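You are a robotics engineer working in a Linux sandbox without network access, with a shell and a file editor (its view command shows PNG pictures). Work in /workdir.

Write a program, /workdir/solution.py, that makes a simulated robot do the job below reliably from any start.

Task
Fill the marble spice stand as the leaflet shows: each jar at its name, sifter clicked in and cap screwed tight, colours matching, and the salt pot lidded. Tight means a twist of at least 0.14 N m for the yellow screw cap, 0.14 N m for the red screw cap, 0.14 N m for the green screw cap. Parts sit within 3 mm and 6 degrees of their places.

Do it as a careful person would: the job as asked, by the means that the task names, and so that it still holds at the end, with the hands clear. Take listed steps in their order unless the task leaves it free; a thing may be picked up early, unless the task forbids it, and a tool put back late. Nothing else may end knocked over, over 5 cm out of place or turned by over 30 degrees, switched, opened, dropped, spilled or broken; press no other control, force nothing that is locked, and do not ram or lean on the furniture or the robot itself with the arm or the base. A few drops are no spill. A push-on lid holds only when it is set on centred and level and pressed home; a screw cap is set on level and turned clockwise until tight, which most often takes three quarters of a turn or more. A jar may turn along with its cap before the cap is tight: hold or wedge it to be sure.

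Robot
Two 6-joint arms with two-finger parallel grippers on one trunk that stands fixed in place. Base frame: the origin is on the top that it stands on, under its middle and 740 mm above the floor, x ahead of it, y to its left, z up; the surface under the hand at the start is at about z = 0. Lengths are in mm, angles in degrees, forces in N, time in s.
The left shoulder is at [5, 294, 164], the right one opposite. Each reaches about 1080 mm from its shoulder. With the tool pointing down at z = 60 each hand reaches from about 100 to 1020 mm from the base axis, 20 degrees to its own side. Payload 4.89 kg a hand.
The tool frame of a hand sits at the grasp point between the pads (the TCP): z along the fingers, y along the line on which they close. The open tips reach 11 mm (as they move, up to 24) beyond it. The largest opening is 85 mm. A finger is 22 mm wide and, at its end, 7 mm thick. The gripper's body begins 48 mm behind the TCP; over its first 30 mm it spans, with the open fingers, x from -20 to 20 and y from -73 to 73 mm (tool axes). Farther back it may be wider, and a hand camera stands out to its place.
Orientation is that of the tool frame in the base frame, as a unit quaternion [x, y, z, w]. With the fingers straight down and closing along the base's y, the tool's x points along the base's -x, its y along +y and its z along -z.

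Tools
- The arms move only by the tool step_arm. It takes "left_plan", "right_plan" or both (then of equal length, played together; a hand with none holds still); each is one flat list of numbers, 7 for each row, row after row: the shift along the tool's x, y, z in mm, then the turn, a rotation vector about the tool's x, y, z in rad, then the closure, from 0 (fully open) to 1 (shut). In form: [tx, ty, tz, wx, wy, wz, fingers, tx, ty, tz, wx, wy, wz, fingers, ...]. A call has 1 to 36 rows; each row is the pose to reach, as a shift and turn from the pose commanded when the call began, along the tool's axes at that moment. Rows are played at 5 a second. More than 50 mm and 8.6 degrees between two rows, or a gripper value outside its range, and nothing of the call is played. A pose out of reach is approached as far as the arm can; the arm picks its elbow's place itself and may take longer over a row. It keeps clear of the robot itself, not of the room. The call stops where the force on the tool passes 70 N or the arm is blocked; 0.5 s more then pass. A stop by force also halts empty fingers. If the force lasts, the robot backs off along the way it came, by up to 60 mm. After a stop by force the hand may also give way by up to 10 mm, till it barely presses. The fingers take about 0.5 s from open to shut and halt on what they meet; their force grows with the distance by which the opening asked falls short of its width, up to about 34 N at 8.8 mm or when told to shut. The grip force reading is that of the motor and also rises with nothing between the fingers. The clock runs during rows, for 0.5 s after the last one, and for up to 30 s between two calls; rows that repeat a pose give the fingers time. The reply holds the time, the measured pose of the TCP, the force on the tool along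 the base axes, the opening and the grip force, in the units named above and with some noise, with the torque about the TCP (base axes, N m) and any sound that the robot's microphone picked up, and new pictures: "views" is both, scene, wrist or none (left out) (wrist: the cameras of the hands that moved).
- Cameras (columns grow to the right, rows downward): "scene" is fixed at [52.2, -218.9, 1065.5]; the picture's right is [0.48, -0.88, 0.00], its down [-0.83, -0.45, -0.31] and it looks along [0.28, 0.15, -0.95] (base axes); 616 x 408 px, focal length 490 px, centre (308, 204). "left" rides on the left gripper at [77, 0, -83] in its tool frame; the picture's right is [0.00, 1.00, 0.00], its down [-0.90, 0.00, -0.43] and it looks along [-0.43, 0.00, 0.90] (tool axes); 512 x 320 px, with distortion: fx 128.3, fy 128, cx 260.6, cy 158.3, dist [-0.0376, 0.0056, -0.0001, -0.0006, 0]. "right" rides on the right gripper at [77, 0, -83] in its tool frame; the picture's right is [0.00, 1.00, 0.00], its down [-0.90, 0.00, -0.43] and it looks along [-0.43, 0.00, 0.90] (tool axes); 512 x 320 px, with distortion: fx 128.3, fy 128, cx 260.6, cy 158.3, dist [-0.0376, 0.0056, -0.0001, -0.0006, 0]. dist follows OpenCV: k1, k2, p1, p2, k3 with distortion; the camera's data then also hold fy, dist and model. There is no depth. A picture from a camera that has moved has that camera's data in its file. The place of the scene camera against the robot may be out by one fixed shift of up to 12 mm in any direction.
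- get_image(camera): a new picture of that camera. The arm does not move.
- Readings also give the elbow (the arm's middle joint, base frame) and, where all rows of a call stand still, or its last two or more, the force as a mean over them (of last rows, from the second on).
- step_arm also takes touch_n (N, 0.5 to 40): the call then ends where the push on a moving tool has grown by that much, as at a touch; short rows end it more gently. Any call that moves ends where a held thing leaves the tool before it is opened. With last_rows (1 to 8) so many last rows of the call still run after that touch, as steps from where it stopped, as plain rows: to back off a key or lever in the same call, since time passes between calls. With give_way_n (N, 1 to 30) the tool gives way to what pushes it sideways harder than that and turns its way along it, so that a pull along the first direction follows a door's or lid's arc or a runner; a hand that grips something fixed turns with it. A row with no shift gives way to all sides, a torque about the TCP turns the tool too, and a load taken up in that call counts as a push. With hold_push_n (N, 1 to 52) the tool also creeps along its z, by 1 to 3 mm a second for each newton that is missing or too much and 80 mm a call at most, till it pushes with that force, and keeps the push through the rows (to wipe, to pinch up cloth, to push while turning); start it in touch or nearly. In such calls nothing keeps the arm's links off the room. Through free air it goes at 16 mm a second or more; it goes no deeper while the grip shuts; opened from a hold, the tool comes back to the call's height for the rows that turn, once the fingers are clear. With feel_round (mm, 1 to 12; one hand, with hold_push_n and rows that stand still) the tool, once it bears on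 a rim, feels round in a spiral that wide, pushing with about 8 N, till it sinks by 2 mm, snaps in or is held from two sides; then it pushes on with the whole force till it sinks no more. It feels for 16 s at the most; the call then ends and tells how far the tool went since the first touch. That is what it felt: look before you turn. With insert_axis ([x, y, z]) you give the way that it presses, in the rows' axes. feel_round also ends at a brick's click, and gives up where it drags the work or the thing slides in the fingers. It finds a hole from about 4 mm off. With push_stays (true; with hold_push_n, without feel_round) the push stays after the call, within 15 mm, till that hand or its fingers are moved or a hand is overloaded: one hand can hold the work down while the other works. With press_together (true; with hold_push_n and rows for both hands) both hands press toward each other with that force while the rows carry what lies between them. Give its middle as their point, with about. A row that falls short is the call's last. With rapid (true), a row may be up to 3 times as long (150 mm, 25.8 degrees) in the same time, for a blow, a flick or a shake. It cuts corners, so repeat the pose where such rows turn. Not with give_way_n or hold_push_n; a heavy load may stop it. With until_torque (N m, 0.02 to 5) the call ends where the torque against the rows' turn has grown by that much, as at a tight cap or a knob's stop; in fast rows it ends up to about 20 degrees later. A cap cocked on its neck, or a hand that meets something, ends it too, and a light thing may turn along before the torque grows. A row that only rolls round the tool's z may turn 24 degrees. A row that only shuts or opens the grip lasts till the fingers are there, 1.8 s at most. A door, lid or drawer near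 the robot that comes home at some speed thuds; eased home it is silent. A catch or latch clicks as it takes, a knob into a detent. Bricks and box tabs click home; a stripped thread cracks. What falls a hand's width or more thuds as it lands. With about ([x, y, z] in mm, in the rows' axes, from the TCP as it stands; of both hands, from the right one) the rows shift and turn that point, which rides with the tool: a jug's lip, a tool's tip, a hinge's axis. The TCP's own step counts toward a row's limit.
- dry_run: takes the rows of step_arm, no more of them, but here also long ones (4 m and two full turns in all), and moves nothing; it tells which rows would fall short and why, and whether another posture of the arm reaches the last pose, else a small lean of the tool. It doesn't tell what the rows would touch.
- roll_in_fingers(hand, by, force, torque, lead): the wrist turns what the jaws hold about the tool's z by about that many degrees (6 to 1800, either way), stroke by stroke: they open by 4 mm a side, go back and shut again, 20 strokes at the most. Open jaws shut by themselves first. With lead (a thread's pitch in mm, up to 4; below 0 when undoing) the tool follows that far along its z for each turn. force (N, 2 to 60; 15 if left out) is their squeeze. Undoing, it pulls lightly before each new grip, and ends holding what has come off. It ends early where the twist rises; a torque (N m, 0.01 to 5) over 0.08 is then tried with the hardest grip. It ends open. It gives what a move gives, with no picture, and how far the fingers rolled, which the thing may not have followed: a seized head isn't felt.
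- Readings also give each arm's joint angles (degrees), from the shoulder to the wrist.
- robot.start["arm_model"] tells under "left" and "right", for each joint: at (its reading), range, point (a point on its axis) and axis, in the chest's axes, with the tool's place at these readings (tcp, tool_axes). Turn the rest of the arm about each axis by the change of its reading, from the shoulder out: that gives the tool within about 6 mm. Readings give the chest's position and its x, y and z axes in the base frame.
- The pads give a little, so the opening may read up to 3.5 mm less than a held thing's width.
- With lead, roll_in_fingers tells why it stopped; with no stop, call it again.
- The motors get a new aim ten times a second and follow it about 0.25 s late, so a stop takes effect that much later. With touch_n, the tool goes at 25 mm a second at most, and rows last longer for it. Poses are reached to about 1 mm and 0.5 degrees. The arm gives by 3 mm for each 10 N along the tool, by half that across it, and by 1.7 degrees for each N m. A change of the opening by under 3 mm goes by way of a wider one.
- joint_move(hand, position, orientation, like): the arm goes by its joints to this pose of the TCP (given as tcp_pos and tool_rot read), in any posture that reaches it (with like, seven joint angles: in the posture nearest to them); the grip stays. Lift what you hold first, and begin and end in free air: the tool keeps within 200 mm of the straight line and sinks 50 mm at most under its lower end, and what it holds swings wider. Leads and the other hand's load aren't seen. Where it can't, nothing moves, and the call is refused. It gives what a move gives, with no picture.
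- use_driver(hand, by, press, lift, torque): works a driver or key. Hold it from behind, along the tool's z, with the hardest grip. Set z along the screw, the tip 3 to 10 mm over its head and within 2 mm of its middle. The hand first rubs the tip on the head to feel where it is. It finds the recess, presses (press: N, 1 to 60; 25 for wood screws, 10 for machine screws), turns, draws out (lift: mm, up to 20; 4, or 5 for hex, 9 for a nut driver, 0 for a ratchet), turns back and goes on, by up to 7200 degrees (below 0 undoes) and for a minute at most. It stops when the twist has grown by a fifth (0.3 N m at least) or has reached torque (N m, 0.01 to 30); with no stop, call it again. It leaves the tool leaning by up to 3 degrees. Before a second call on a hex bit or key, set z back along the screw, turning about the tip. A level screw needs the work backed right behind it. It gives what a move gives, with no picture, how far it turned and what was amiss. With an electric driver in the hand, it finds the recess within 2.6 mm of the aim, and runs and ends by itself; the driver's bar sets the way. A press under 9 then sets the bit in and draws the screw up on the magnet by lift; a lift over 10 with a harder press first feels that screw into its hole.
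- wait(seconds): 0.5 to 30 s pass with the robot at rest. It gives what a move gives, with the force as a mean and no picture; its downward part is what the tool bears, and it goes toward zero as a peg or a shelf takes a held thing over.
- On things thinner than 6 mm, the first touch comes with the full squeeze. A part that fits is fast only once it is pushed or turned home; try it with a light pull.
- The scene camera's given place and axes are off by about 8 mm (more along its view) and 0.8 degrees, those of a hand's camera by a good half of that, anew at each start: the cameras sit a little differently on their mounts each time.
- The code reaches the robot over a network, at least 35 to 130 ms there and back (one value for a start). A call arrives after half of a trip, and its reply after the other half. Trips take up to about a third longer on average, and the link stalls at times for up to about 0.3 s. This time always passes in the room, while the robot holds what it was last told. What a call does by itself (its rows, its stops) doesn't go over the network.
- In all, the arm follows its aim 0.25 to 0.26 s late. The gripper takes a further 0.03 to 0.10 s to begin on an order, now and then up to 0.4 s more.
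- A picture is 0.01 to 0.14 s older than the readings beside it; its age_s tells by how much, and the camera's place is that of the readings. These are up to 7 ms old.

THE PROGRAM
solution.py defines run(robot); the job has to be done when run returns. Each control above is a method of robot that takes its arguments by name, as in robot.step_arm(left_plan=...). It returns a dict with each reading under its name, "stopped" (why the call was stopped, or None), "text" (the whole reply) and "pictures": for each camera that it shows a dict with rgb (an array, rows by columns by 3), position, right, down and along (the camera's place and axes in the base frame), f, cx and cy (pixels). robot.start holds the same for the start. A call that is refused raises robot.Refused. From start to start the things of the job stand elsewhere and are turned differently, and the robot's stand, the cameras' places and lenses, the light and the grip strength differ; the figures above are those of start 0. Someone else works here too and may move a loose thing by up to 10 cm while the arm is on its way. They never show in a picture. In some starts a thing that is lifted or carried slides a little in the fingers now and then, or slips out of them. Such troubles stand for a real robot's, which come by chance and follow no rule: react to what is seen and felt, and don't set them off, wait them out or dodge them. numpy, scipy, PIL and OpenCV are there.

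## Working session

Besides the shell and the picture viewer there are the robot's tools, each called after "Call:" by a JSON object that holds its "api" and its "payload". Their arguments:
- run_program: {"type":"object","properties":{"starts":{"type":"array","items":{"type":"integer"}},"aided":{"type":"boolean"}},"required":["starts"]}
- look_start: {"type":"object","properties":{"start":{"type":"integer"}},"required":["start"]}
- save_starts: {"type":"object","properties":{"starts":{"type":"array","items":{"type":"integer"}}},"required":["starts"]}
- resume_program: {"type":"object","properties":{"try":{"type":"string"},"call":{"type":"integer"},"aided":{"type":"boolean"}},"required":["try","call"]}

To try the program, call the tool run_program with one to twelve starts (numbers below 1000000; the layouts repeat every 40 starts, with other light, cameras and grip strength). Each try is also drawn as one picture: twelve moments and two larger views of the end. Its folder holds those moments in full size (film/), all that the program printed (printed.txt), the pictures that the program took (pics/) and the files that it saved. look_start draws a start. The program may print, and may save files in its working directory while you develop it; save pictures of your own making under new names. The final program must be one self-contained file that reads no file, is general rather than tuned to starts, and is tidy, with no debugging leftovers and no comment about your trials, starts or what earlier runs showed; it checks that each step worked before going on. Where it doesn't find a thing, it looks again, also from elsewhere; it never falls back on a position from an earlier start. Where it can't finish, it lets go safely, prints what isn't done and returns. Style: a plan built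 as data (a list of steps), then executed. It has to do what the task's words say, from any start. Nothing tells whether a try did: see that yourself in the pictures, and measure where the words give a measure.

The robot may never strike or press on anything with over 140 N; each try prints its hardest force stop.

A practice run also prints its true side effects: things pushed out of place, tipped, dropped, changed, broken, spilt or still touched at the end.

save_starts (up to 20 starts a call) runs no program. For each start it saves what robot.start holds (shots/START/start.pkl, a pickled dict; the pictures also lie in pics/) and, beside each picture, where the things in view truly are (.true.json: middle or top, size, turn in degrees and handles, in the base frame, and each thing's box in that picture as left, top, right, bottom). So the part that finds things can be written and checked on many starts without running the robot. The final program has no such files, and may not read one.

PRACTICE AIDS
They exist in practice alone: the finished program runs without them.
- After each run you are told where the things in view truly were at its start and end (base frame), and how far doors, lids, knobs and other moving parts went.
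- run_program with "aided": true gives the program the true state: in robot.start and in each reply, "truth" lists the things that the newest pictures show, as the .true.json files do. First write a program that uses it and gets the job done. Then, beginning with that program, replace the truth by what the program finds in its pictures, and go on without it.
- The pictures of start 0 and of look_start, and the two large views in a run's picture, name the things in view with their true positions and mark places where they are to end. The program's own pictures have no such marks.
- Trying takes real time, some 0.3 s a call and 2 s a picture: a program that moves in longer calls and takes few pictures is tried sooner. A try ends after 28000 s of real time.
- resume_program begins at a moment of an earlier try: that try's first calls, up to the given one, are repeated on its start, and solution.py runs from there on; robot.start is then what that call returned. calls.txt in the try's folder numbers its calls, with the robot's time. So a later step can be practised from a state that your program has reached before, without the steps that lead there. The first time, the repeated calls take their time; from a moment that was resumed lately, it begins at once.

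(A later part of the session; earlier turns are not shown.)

Call:
{"api": "run_program", "payload": {"starts": [482,483,484,485,486,487,488,489,490,491,492,493]}}

```text
start 482: the program ran to its end; ended at 1005 s after 535 calls; force stops 0; side effects: none; picture: runs/042_start482/film.png
truly, at the start (base frame, mm): marble spice stand middle [352.0, 121.0, 20.0], turned -94.0 degrees; square turmeric jar middle [220.0, 358.0, 52.0], turned 103.0 degrees; square paprika jar middle [415.0, 552.0, 47.0], turned -32.0 degrees; square parsley jar middle [231.0, 425.0, 52.0], turned 82.0 degrees; salt pot middle [419.0, 347.0, 36.0], turned 116.0 degrees; salt pot lid middle [433.0, -219.0, 22.0], turned -42.0 degrees; yellow sifter middle [161.0, -198.0, 5.0], turned -57.0 degrees; yellow screw cap middle [249.0, -299.0, 14.0], turned -102.0 degrees; red sifter middle [123.0, -313.0, 5.0], turned 65.0 degrees; red screw cap middle [328.0, -92.0, 18.0], turned -104.0 degrees; green sifter middle [157.0, -95.0, 5.0], turned -123.0 degrees; green screw cap middle [331.0, -174.0, 18.0], turned -123.0 degrees; whiting steak middle [592.0, 559.0, 17.0], turned -84.0 degrees; whiting steak middle [648.0, 561.0, 17.0], turned 98.0 degrees; whiting steak middle [592.0, 623.0, 17.0], turned 95.0 degrees; spice stand leaflet middle [601.0, 152.0, 133.0], turned -92.0 degrees
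truly, at the end (base frame, mm): marble spice stand middle [352.0, 121.0, 20.0], turned -94.0 degrees; square turmeric jar middle [360.0, 233.0, 58.0], turned 84.0 degrees; square paprika jar middle [355.0, 159.0, 58.0], turned 175.0 degrees; square parsley jar middle [349.0, 84.0, 58.0], turned 86.0 degrees; salt pot middle [345.0, 9.0, 42.0], turned 68.0 degrees; salt pot lid middle [344.0, 10.0, 75.0], turned -20.0 degrees; yellow screw cap middle [360.0, 233.0, 100.0], turned 152.0 degrees; red screw cap middle [355.0, 159.0, 100.0], turned 86.0 degrees; green screw cap middle [349.0, 84.0, 100.0], turned 74.0 degrees; beige jar board middle [331.0, 429.0, 4.0], turned -93.0 degrees; whiting steak middle [592.0, 559.0, 17.0], turned -84.0 degrees; spice stand leaflet middle [601.0, 152.0, 133.0], turned -92.0 degrees; whiting steak middle [648.0, 561.0, 17.0], turned 98.0 degrees; whiting steak middle [592.0, 623.0, 17.0], turned 95.0 degrees; grey cap board middle [340.0, -173.0, 4.0], turned -90.0 degrees; whiting dish middle [620.0, 622.0, 6.0], turned -90.0 degrees
The spice stand is filled.

start 483: the program ran to its end; ended at 854 s after 439 calls; force stops 0; side effects: none; picture: runs/042_start483/film.png
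truly, at the start (base frame, mm): marble spice stand middle [287.0, -32.0, 20.0], turned 10.0 degrees; square turmeric jar middle [229.0, 153.0, 52.0], turned 82.0 degrees; square paprika jar middle [408.0, 329.0, 44.0], turned 179.0 degrees; square parsley jar middle [244.0, 295.0, 52.0], turned 7.0 degrees; salt pot middle [476.0, 188.0, 28.0], turned -101.0 degrees; salt pot lid middle [472.0, -373.0, 22.0], turned 101.0 degrees; yellow sifter middle [284.0, -364.0, 13.0], turned 62.0 degrees; yellow screw cap middle [354.0, -454.0, 18.0], turned 89.0 degrees; red screw cap middle [389.0, -299.0, 18.0], turned 45.0 degrees; green screw cap middle [364.0, -377.0, 18.0], turned 0.0 degrees; spice stand leaflet middle [623.0, -92.0, 133.0], turned -93.0 degrees; grey cap board middle [356.0, -384.0, 4.0], turned -91.0 degrees
truly, at the end (base frame, mm): marble spice stand middle [287.0, -32.0, 20.0], turned 10.0 degrees; square turmeric jar middle [176.0, -51.0, 58.0], turned 101.0 degrees; square paprika jar middle [250.0, -38.0, 58.0], turned -170.0 degrees; square parsley jar middle [324.0, -26.0, 58.0], turned 8.0 degrees; salt pot middle [398.0, -13.0, 42.0], turned -90.0 degrees; salt pot lid middle [398.0, -12.0, 75.0], turned 155.0 degrees; yellow screw cap middle [176.0, -51.0, 100.0], turned -25.0 degrees; red screw cap middle [250.0, -38.0, 100.0], turned -83.0 degrees; green screw cap middle [324.0, -26.0, 100.0], turned -132.0 degrees; grey cap board middle [356.0, -384.0, 4.0], turned -91.0 degrees; whiting steak middle [592.0, 423.0, 17.0], turned 95.0 degrees; whiting steak middle [591.0, 483.0, 17.0], turned -102.0 degrees; whiting steak middle [592.0, 359.0, 17.0], turned -84.0 degrees; whiting dish middle [620.0, 422.0, 6.0], turned -90.0 degrees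; whiting steak middle [647.0, 421.0, 17.0], turned -98.0 degrees; whiting steak middle [648.0, 361.0, 17.0], turned 98.0 degrees
yellow sifter: the yellow sifter is not where it was
The spice stand is filled.

start 484: the program ran to its end; ended at 952 s after 485 calls; force stops 0; side effects: none; picture: runs/042_start484/film.png
truly, at the start (base frame, mm): marble spice stand middle [348.0, 19.0, 20.0], turned -77.0 degrees; square turmeric jar middle [232.0, 99.0, 44.0], turned 13.0 degrees; square paprika jar middle [409.0, 292.0, 52.0], turned 72.0 degrees; square parsley jar middle [200.0, 371.0, 47.0], turned 60.0 degrees; salt pot middle [350.0, 229.0, 36.0], turned 167.0 degrees; salt pot lid middle [456.0, -252.0, 22.0], turned 79.0 degrees; yellow sifter middle [182.0, -328.0, 5.0], turned -76.0 degrees; yellow screw cap middle [401.0, -395.0, 18.0], turned 32.0 degrees; red sifter middle [240.0, -395.0, 13.0], turned 137.0 degrees; red screw cap middle [311.0, -204.0, 18.0], turned -96.0 degrees; green sifter middle [182.0, -190.0, 5.0], turned -158.0 degrees; green screw cap middle [341.0, -284.0, 18.0], turned 4.0 degrees; spice stand leaflet middle [605.0, 51.0, 133.0], turned -85.0 degrees; grey cap board middle [349.0, -286.0, 4.0], turned -89.0 degrees; beige jar board middle [334.0, 314.0, 4.0], turned -100.0 degrees; whiting steak middle [592.0, 459.0, 17.0], turned -84.0 degrees
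truly, at the end (base frame, mm): marble spice stand middle [348.0, 19.0, 20.0], turned -77.0 degrees; square turmeric jar middle [322.0, 129.0, 58.0], turned 12.0 degrees; square paprika jar middle [339.0, 56.0, 58.0], turned -78.0 degrees; square parsley jar middle [357.0, -17.0, 58.0], turned 13.0 degrees; salt pot middle [375.0, -90.0, 42.0], turned 159.0 degrees; salt pot lid middle [375.0, -89.0, 75.0], turned 116.0 degrees; yellow screw cap middle [322.0, 129.0, 100.0], turned -87.0 degrees; red screw cap middle [339.0, 56.0, 100.0], turned 94.0 degrees; green screw cap middle [357.0, -17.0, 100.0], turned -146.0 degrees; whiting steak middle [592.0, 459.0, 17.0], turned -84.0 degrees; beige jar board middle [334.0, 314.0, 4.0], turned -100.0 degrees; whiting steak middle [592.0, 523.0, 17.0], turned 95.0 degrees; grey cap board middle [349.0, -286.0, 4.0], turned -89.0 degrees; whiting steak middle [648.0, 461.0, 17.0], turned 98.0 degrees; whiting steak middle [591.0, 583.0, 17.0], turned -102.0 degrees; whiting dish middle [620.0, 522.0, 6.0], turned -90.0 degrees
paprika jar: the paprika jar has left the fingers
The spice stand is filled.

start 485: the program ran to its end; ended at 917 s after 486 calls; force stops 0; side effects: none; picture: runs/042_start485/film.png
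truly, at the start (base frame, mm): marble spice stand middle [340.0, -78.0, 20.0], turned -90.0 degrees; square turmeric jar middle [275.0, 148.0, 52.0], turned -74.0 degrees; square paprika jar middle [406.0, 268.0, 52.0], turned 32.0 degrees; square parsley jar middle [227.0, 318.0, 52.0], turned -163.0 degrees; salt pot middle [453.0, 47.0, 28.0], turned -16.0 degrees; salt pot lid middle [459.0, -413.0, 18.0], turned -52.0 degrees; yellow sifter middle [189.0, -384.0, 6.0], turned -49.0 degrees; yellow screw cap middle [310.0, -466.0, 18.0], turned 57.0 degrees; red sifter middle [210.0, -480.0, 13.0], turned -132.0 degrees; red screw cap middle [299.0, -285.0, 18.0], turned 14.0 degrees; green sifter middle [219.0, -308.0, 13.0], turned -144.0 degrees; green screw cap middle [337.0, -348.0, 18.0], turned 16.0 degrees; spice stand leaflet middle [630.0, -88.0, 133.0], turned -91.0 degrees; checked tea towel middle [145.0, -938.0, 2.0]; whiting steak middle [592.0, 359.0, 17.0], turned -84.0 degrees; whiting steak middle [648.0, 361.0, 17.0], turned 98.0 degrees
truly, at the end (base frame, mm): marble spice stand middle [340.0, -78.0, 20.0], turned -90.0 degrees; square turmeric jar middle [340.0, 35.0, 58.0], turned -90.0 degrees; square paprika jar middle [340.0, -40.0, 58.0], turned 0.0 degrees; square parsley jar middle [340.0, -115.0, 58.0], turned -180.0 degrees; salt pot middle [340.0, -192.0, 42.0], turned -31.0 degrees; salt pot lid middle [339.0, -192.0, 75.0], turned -73.0 degrees; yellow screw cap middle [340.0, 35.0, 100.0], turned -49.0 degrees; red screw cap middle [340.0, -40.0, 100.0], turned 177.0 degrees; green screw cap middle [340.0, -115.0, 100.0], turned -133.0 degrees; grey cap board middle [324.0, -378.0, 4.0], turned -87.0 degrees; whiting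 steak middle [592.0, 423.0, 17.0], turned 95.0 degrees; whiting steak middle [592.0, 359.0, 17.0], turned -84.0 degrees; whiting steak middle [591.0, 483.0, 17.0], turned -102.0 degrees; whiting dish middle [620.0, 422.0, 6.0], turned -90.0 degrees; whiting steak middle [647.0, 421.0, 17.0], turned -98.0 degrees; whiting steak middle [648.0, 361.0, 17.0], turned 98.0 degrees
The spice stand is filled.

start 486: the program ran to its end; ended at 971 s after 525 calls; force stops 0; side effects: none; picture: runs/042_start486/film.png
truly, at the start (base frame, mm): marble spice stand middle [341.0, 41.0, 20.0], turned 11.0 degrees; square turmeric jar middle [143.0, 240.0, 22.0], turned -9.0 degrees; square paprika jar middle [407.0, 288.0, 52.0], turned -135.0 degrees; square parsley jar middle [223.0, 303.0, 52.0], turned -1.0 degrees; salt pot middle [363.0, 191.0, 33.0], turned -57.0 degrees; salt pot lid middle [410.0, -218.0, 22.0], turned -155.0 degrees; yellow sifter middle [157.0, -217.0, 5.0], turned 45.0 degrees; yellow screw cap middle [340.0, -343.0, 18.0], turned 90.0 degrees; red sifter middle [246.0, -389.0, 11.0], turned 53.0 degrees; red screw cap middle [430.0, -117.0, 10.0], turned 169.0 degrees; green sifter middle [259.0, -159.0, 12.0], turned 156.0 degrees; green screw cap middle [340.0, -273.0, 18.0], turned 90.0 degrees; spice stand leaflet middle [626.0, 26.0, 133.0], turned -89.0 degrees; grey cap board middle [340.0, -273.0, 4.0], turned -90.0 degrees; beige jar board middle [323.0, 295.0, 4.0], turned -83.0 degrees; whiting steak middle [592.0, 459.0, 17.0], turned -84.0 degrees
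truly, at the end (base frame, mm): marble spice stand middle [341.0, 41.0, 20.0], turned 11.0 degrees; square turmeric jar middle [230.0, 20.0, 58.0], turned 100.0 degrees; square paprika jar middle [305.0, 34.0, 58.0], turned -79.0 degrees; square parsley jar middle [378.0, 48.0, 58.0], turned 10.0 degrees; salt pot middle [452.0, 63.0, 42.0], turned -15.0 degrees; salt pot lid middle [452.0, 62.0, 75.0], turned -136.0 degrees; yellow screw cap middle [230.0, 20.0, 100.0], turned -73.0 degrees; red screw cap middle [305.0, 34.0, 100.0], turned 6.0 degrees; green screw cap middle [378.0, 48.0, 100.0], turned -61.0 degrees; whiting steak middle [592.0, 459.0, 17.0], turned -84.0 degrees; whiting steak middle [592.0, 523.0, 17.0], turned 95.0 degrees; beige jar board middle [323.0, 295.0, 4.0], turned -83.0 degrees; grey cap board middle [340.0, -273.0, 4.0], turned -90.0 degrees; whiting steak middle [648.0, 461.0, 17.0], turned 98.0 degrees; whiting steak middle [591.0, 583.0, 17.0], turned -102.0 degrees; whiting dish middle [620.0, 522.0, 6.0], turned -90.0 degrees
The spice stand is filled.

start 487: the program ran to its end; ended at 733 s after 375 calls; force stops 0; side effects: none; picture: runs/042_start487/film.png
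truly, at the start (base frame, mm): marble spice stand middle [212.0, 156.0, 20.0], turned -26.0 degrees; square turmeric jar middle [294.0, 339.0, 52.0], turned -131.0 degrees; square paprika jar middle [530.0, 394.0, 44.0], turned 145.0 degrees; square parsley jar middle [335.0, 465.0, 52.0], turned -85.0 degrees; salt pot middle [454.0, 194.0, 28.0], turned -29.0 degrees; salt pot lid middle [429.0, -140.0, 22.0], turned 115.0 degrees; yellow sifter middle [192.0, -188.0, 5.0], turned -175.0 degrees; yellow screw cap middle [405.0, -274.0, 18.0], turned -135.0 degrees; red sifter middle [267.0, -274.0, 13.0], turned -146.0 degrees; red screw cap middle [343.0, -78.0, 18.0], turned -83.0 degrees; green sifter middle [268.0, -10.0, 5.0], turned 161.0 degrees; green screw cap middle [363.0, -196.0, 18.0], turned 79.0 degrees; spice stand leaflet middle [614.0, 104.0, 133.0], turned -95.0 degrees; whiting steak middle [592.0, 559.0, 17.0], turned -84.0 degrees; whiting steak middle [648.0, 561.0, 17.0], turned 98.0 degrees; whiting steak middle [592.0, 623.0, 17.0], turned 95.0 degrees
truly, at the end (base frame, mm): marble spice stand middle [212.0, 156.0, 20.0], turned -26.0 degrees; square paprika jar middle [178.0, 173.0, 58.0], turned 153.0 degrees; square parsley jar middle [246.0, 140.0, 58.0], turned -116.0 degrees; salt pot middle [313.0, 108.0, 42.0], turned -61.0 degrees; salt pot lid middle [313.0, 108.0, 75.0], turned -179.0 degrees; green screw cap middle [246.0, 140.0, 100.0], turned -66.0 degrees; grey cap board middle [353.0, -171.0, 4.0], turned -87.0 degrees
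The spice stand is filled.

start 488: the program ran to its end; ended at 940 s after 494 calls; force stops 0; side effects: none; picture: runs/042_start488/film.png
truly, at the start (base frame, mm): marble spice stand middle [300.0, -7.0, 20.0], turned 6.0 degrees; square turmeric jar middle [227.0, 264.0, 52.0], turned -135.0 degrees; square paprika jar middle [486.0, 331.0, 44.0], turned 88.0 degrees; salt pot middle [350.0, 286.0, 36.0], turned 168.0 degrees; salt pot lid middle [362.0, -215.0, 22.0], turned -106.0 degrees; yellow sifter middle [155.0, -239.0, 10.0], turned -60.0 degrees; yellow screw cap middle [258.0, -426.0, 10.0], turned -28.0 degrees; red sifter middle [12.0, -302.0, 5.0], turned -171.0 degrees; red screw cap middle [282.0, -205.0, 18.0], turned 96.0 degrees; green sifter middle [201.0, -163.0, 10.0], turned -22.0 degrees; green screw cap middle [270.0, -269.0, 18.0], turned -71.0 degrees; spice stand leaflet middle [581.0, 42.0, 133.0], turned -90.0 degrees; whiting steak middle [598.0, 462.0, 17.0], turned 98.0 degrees; whiting steak middle [542.0, 459.0, 17.0], turned -84.0 degrees; beige jar board middle [320.0, 305.0, 4.0], turned -106.0 degrees; whiting steak middle [597.0, 521.0, 17.0], turned -98.0 degrees
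truly, at the end (base frame, mm): marble spice stand middle [300.0, -7.0, 20.0], turned 6.0 degrees; square turmeric jar middle [188.0, -19.0, 58.0], turned -175.0 degrees; square paprika jar middle [262.0, -11.0, 58.0], turned 97.0 degrees; square parsley jar middle [337.0, -3.0, 58.0], turned 4.0 degrees; salt pot middle [411.0, 5.0, 42.0], turned 175.0 degrees; salt pot lid middle [411.0, 4.0, 75.0], turned -87.0 degrees; yellow screw cap middle [188.0, -19.0, 100.0], turned -130.0 degrees; red screw cap middle [262.0, -11.0, 100.0], turned -61.0 degrees; green screw cap middle [337.0, -3.0, 100.0], turned 114.0 degrees; whiting steak middle [542.0, 459.0, 17.0], turned -84.0 degrees; whiting steak middle [542.0, 524.0, 17.0], turned 95.0 degrees; whiting steak middle [598.0, 462.0, 17.0], turned 98.0 degrees; beige jar board middle [320.0, 305.0, 4.0], turned -106.0 degrees; whiting steak middle [597.0, 521.0, 17.0], turned -98.0 degrees; whiting dish middle [570.0, 522.0, 6.0], turned -90.0 degrees; whiting steak middle [541.0, 583.0, 17.0], turned -102.0 degrees
yellow sifter: there is no place to set the yellow sifter down
there is no place to set the yellow sifter down
there is no place to set the yellow sifter down
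The spice stand is filled.

start 489: the program ran to its end; ended at 848 s after 425 calls; force stops 0; side effects: none; picture: runs/042_start489/film.png
truly, at the start (base frame, mm): marble spice stand middle [356.0, -26.0, 20.0], turned -93.0 degrees; square turmeric jar middle [262.0, 21.0, 44.0], turned 148.0 degrees; square paprika jar middle [419.0, 218.0, 52.0], turned 17.0 degrees; square parsley jar middle [303.0, 291.0, 52.0], turned 25.0 degrees; salt pot middle [452.0, 119.0, 28.0], turned 28.0 degrees; salt pot lid middle [510.0, -312.0, 14.0], turned -139.0 degrees; yellow sifter middle [255.0, -313.0, 13.0], turned -53.0 degrees; yellow screw cap middle [423.0, -408.0, 18.0], turned 54.0 degrees; red sifter middle [231.0, -377.0, 13.0], turned -122.0 degrees; red screw cap middle [376.0, -252.0, 18.0], turned 72.0 degrees; green sifter middle [262.0, -253.0, 13.0], turned 90.0 degrees; green screw cap middle [327.0, -353.0, 18.0], turned -101.0 degrees; spice stand leaflet middle [613.0, -28.0, 133.0], turned -86.0 degrees; grey cap board middle [340.0, -323.0, 4.0], turned -90.0 degrees; beige jar board middle [344.0, 270.0, 4.0], turned -92.0 degrees
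truly, at the end (base frame, mm): marble spice stand middle [356.0, -26.0, 20.0], turned -93.0 degrees; square turmeric jar middle [362.0, 87.0, 58.0], turned 85.0 degrees; square paprika jar middle [358.0, 12.0, 58.0], turned -2.0 degrees; square parsley jar middle [353.0, -63.0, 58.0], turned -3.0 degrees; salt pot middle [349.0, -137.0, 42.0], turned -17.0 degrees; salt pot lid middle [349.0, -138.0, 75.0], turned -109.0 degrees; yellow screw cap middle [362.0, 87.0, 100.0], turned -66.0 degrees; red screw cap middle [358.0, 12.0, 100.0], turned -91.0 degrees; green screw cap middle [353.0, -63.0, 100.0], turned 120.0 degrees; whiting steak middle [592.0, 409.0, 17.0], turned -84.0 degrees; whiting steak middle [592.0, 473.0, 17.0], turned 95.0 degrees; grey cap board middle [340.0, -323.0, 4.0], turned -90.0 degrees; beige jar board middle [344.0, 270.0, 4.0], turned -92.0 degrees; whiting dish middle [620.0, 472.0, 6.0], turned -90.0 degrees; whiting steak middle [648.0, 411.0, 17.0], turned 98.0 degrees; whiting steak middle [647.0, 471.0, 17.0], turned -98.0 degrees
The spice stand is filled.

start 490: the program ran to its end; ended at 819 s after 429 calls; force stops 0; side effects: none; picture: runs/042_start490/film.png
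truly, at the start (base frame, mm): marble spice stand middle [365.0, 72.0, 20.0], turned -101.0 degrees; square turmeric jar middle [296.0, 302.0, 52.0], turned -76.0 degrees; square paprika jar middle [563.0, 394.0, 44.0], turned 16.0 degrees; square parsley jar middle [247.0, 413.0, 52.0], turned -143.0 degrees; salt pot middle [411.0, 297.0, 36.0], turned -36.0 degrees; salt pot lid middle [557.0, -241.0, 14.0], turned 68.0 degrees; yellow sifter middle [273.0, -252.0, 13.0], turned -73.0 degrees; yellow screw cap middle [420.0, -338.0, 18.0], turned 22.0 degrees; red sifter middle [234.0, -358.0, 9.0], turned -107.0 degrees; red screw cap middle [332.0, -164.0, 18.0], turned 92.0 degrees; green sifter middle [240.0, -151.0, 13.0], turned 165.0 degrees; green screw cap middle [403.0, -236.0, 18.0], turned -5.0 degrees; spice stand leaflet middle [603.0, 69.0, 133.0], turned -85.0 degrees; whiting steak middle [592.0, 509.0, 17.0], turned -84.0 degrees; whiting steak middle [648.0, 511.0, 17.0], turned 98.0 degrees; grey cap board middle [334.0, -234.0, 4.0], turned -88.0 degrees
truly, at the end (base frame, mm): marble spice stand middle [365.0, 72.0, 20.0], turned -101.0 degrees; square turmeric jar middle [385.0, 183.0, 58.0], turned -99.0 degrees; square paprika jar middle [371.0, 109.0, 58.0], turned -101.0 degrees; square parsley jar middle [358.0, 35.0, 58.0], turned -102.0 degrees; salt pot middle [346.0, -38.0, 42.0], turned -85.0 degrees; salt pot lid middle [345.0, -37.0, 75.0], turned 98.0 degrees; yellow screw cap middle [385.0, 183.0, 100.0], turned -100.0 degrees; red screw cap middle [371.0, 109.0, 100.0], turned -89.0 degrees; green screw cap middle [358.0, 35.0, 100.0], turned -161.0 degrees; beige jar board middle [315.0, 352.0, 4.0], turned -86.0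 degrees; whiting steak middle [592.0, 509.0, 17.0], turned -84.0 degrees; whiting steak middle [592.0, 573.0, 17.0], turned 95.0 degrees; whiting steak middle [648.0, 511.0, 17.0], turned 98.0 degrees; grey cap board middle [334.0, -234.0, 4.0], turned -88.0 degrees; whiting dish middle [620.0, 572.0, 6.0], turned -90.0 degrees; whiting steak middle [647.0, 571.0, 17.0], turned -98.0 degrees
The spice stand is filled.

start 491: the program ran to its end; ended at 937 s after 482 calls; force stops 0; side effects: none; picture: runs/042_start491/film.png
truly, at the start (base frame, mm): marble spice stand middle [281.0, 75.0, 20.0], turned -85.0 degrees; square turmeric jar middle [242.0, 295.0, 52.0], turned 174.0 degrees; square paprika jar middle [457.0, 369.0, 44.0], turned -123.0 degrees; square parsley jar middle [285.0, 355.0, 52.0], turned 160.0 degrees; salt pot middle [393.0, 239.0, 33.0], turned -41.0 degrees; salt pot lid middle [448.0, -191.0, 14.0], turned -86.0 degrees; yellow sifter middle [219.0, -270.0, 13.0], turned 109.0 degrees; yellow screw cap middle [320.0, -338.0, 16.0], turned 62.0 degrees; red sifter middle [156.0, -310.0, 12.0], turned -5.0 degrees; red screw cap middle [315.0, -146.0, 18.0], turned -151.0 degrees; green sifter middle [104.0, -163.0, 5.0], turned 18.0 degrees; green screw cap middle [291.0, -226.0, 18.0], turned 107.0 degrees; spice stand leaflet middle [577.0, 63.0, 133.0], turned -89.0 degrees; grey cap board middle [278.0, -222.0, 4.0], turned -89.0 degrees; whiting steak middle [542.0, 509.0, 17.0], turned -84.0 degrees; whiting steak middle [598.0, 511.0, 17.0], turned 98.0 degrees
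truly, at the end (base frame, mm): marble spice stand middle [281.0, 75.0, 20.0], turned -86.0 degrees; square turmeric jar middle [272.0, 187.0, 58.0], turned -176.0 degrees; square paprika jar middle [278.0, 113.0, 58.0], turned -176.0 degrees; square parsley jar middle [284.0, 38.0, 58.0], turned 93.0 degrees; salt pot middle [290.0, -36.0, 42.0], turned -24.0 degrees; salt pot lid middle [290.0, -37.0, 75.0], turned -49.0 degrees; yellow screw cap middle [272.0, 187.0, 100.0], turned -152.0 degrees; red screw cap middle [278.0, 113.0, 100.0], turned 53.0 degrees; green screw cap middle [284.0, 38.0, 100.0], turned -41.0 degrees; whiting steak middle [542.0, 509.0, 17.0], turned -84.0 degrees; beige jar board middle [312.0, 363.0, 4.0], turned -100.0 degrees; whiting steak middle [598.0, 511.0, 17.0], turned 98.0 degrees; whiting steak middle [542.0, 573.0, 17.0], turned 95.0 degrees; whiting steak middle [597.0, 571.0, 17.0], turned -98.0 degrees; whiting dish middle [570.0, 572.0, 6.0], turned -90.0 degrees; whiting steak middle [541.0, 633.0, 17.0], turned -102.0 degrees
The spice stand is filled.

start 492: the program ran to its end; ended at 907 s after 469 calls; force stops 0; side effects: none; picture: runs/042_start492/film.png
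truly, at the start (base frame, mm): marble spice stand middle [356.0, 20.0, 20.0], turned -90.0 degrees; square turmeric jar middle [186.0, 241.0, 44.0], turned -148.0 degrees; square paprika jar middle [539.0, 310.0, 44.0], turned 160.0 degrees; square parsley jar middle [202.0, 427.0, 44.0], turned 136.0 degrees; salt pot middle [405.0, 226.0, 36.0], turned -85.0 degrees; salt pot lid middle [550.0, -246.0, 14.0], turned 52.0 degrees; yellow sifter middle [233.0, -277.0, 13.0], turned 66.0 degrees; yellow screw cap middle [427.0, -436.0, 10.0], turned -44.0 degrees; red screw cap middle [326.0, -177.0, 18.0], turned 179.0 degrees; green sifter middle [236.0, -197.0, 13.0], turned -126.0 degrees; green screw cap middle [340.0, -273.0, 18.0], turned 90.0 degrees; whiting steak middle [648.0, 461.0, 17.0], turned 98.0 degrees; whiting steak middle [592.0, 459.0, 17.0], turned -84.0 degrees; whiting steak middle [647.0, 521.0, 17.0], turned -98.0 degrees; whiting steak middle [592.0, 523.0, 17.0], turned 95.0 degrees; spice stand leaflet middle [619.0, 47.0, 133.0], turned -87.0 degrees
truly, at the end (base frame, mm): marble spice stand middle [356.0, 20.0, 20.0], turned -90.0 degrees; square turmeric jar middle [357.0, 132.0, 58.0], turned 179.0 degrees; square paprika jar middle [356.0, 57.0, 58.0], turned 89.0 degrees; square parsley jar middle [356.0, -17.0, 58.0], turned -1.0 degrees; salt pot middle [355.0, -92.0, 42.0], turned -75.0 degrees; salt pot lid middle [355.0, -92.0, 75.0], turned 82.0 degrees; yellow screw cap middle [357.0, 132.0, 100.0], turned -159.0 degrees; red screw cap middle [356.0, 57.0, 100.0], turned -1.0 degrees; green screw cap middle [356.0, -17.0, 100.0], turned -62.0 degrees; whiting steak middle [592.0, 459.0, 17.0], turned -84.0 degrees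; beige jar board middle [345.0, 311.0, 4.0], turned -90.0 degrees; whiting steak middle [592.0, 523.0, 17.0], turned 95.0 degrees; grey cap board middle [340.0, -273.0, 4.0], turned -90.0 degrees; whiting steak middle [648.0, 461.0, 17.0], turned 98.0 degrees; whiting steak middle [591.0, 583.0, 17.0], turned -102.0 degrees; whiting dish middle [620.0, 522.0, 6.0], turned -90.0 degrees
The spice stand is filled.

start 493: the program ran to its end; ended at 962 s after 495 calls; force stops 0; side effects: none; picture: runs/042_start493/film.png
truly, at the start (base frame, mm): marble spice stand middle [350.0, -24.0, 20.0], turned 92.0 degrees; square turmeric jar middle [127.0, 167.0, 44.0], turned 87.0 degrees; square paprika jar middle [374.0, 366.0, 49.0], turned -41.0 degrees; square parsley jar middle [217.0, 437.0, 44.0], turned -16.0 degrees; salt pot middle [370.0, 201.0, 36.0], turned -160.0 degrees; salt pot lid middle [447.0, -277.0, 22.0], turned 99.0 degrees; yellow screw cap middle [367.0, -394.0, 18.0], turned -13.0 degrees; red screw cap middle [323.0, -249.0, 18.0], turned -114.0 degrees; green sifter middle [213.0, -158.0, 5.0], turned 45.0 degrees; green screw cap middle [348.0, -325.0, 18.0], turned -94.0 degrees; spice stand leaflet middle [610.0, -8.0, 133.0], turned -93.0 degrees; beige jar board middle [340.0, 252.0, 4.0], turned -90.0 degrees; whiting steak middle [592.0, 409.0, 17.0], turned -84.0 degrees; grey cap board middle [340.0, -323.0, 4.0], turned -90.0 degrees; whiting steak middle [648.0, 412.0, 17.0], turned 98.0 degrees
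truly, at the end (base frame, mm): marble spice stand middle [350.0, -23.0, 20.0], turned 92.0 degrees; square turmeric jar middle [353.0, -136.0, 58.0], turned 91.0 degrees; square paprika jar middle [351.0, -61.0, 58.0], turned -89.0 degrees; square parsley jar middle [349.0, 14.0, 58.0], turned -179.0 degrees; salt pot middle [347.0, 90.0, 42.0], turned 174.0 degrees; salt pot lid middle [346.0, 89.0, 75.0], turned 146.0 degrees; yellow screw cap middle [353.0, -136.0, 100.0], turned -155.0 degrees; red screw cap middle [351.0, -61.0, 100.0], turned 84.0 degrees; green screw cap middle [349.0, 14.0, 100.0], turned 88.0 degrees; whiting steak middle [592.0, 409.0, 17.0], turned -84.0 degrees; grey cap board middle [340.0, -323.0, 4.0], turned -90.0 degrees; whiting steak middle [592.0, 474.0, 17.0], turned 95.0 degrees; whiting steak middle [591.0, 533.0, 17.0], turned -102.0 degrees; whiting dish middle [620.0, 472.0, 6.0], turned -90.0 degrees; whiting steak middle [648.0, 412.0, 17.0], turned 98.0 degrees; beige jar board middle [340.0, 252.0, 4.0], turned -90.0 degrees
The spice stand is filled.
```

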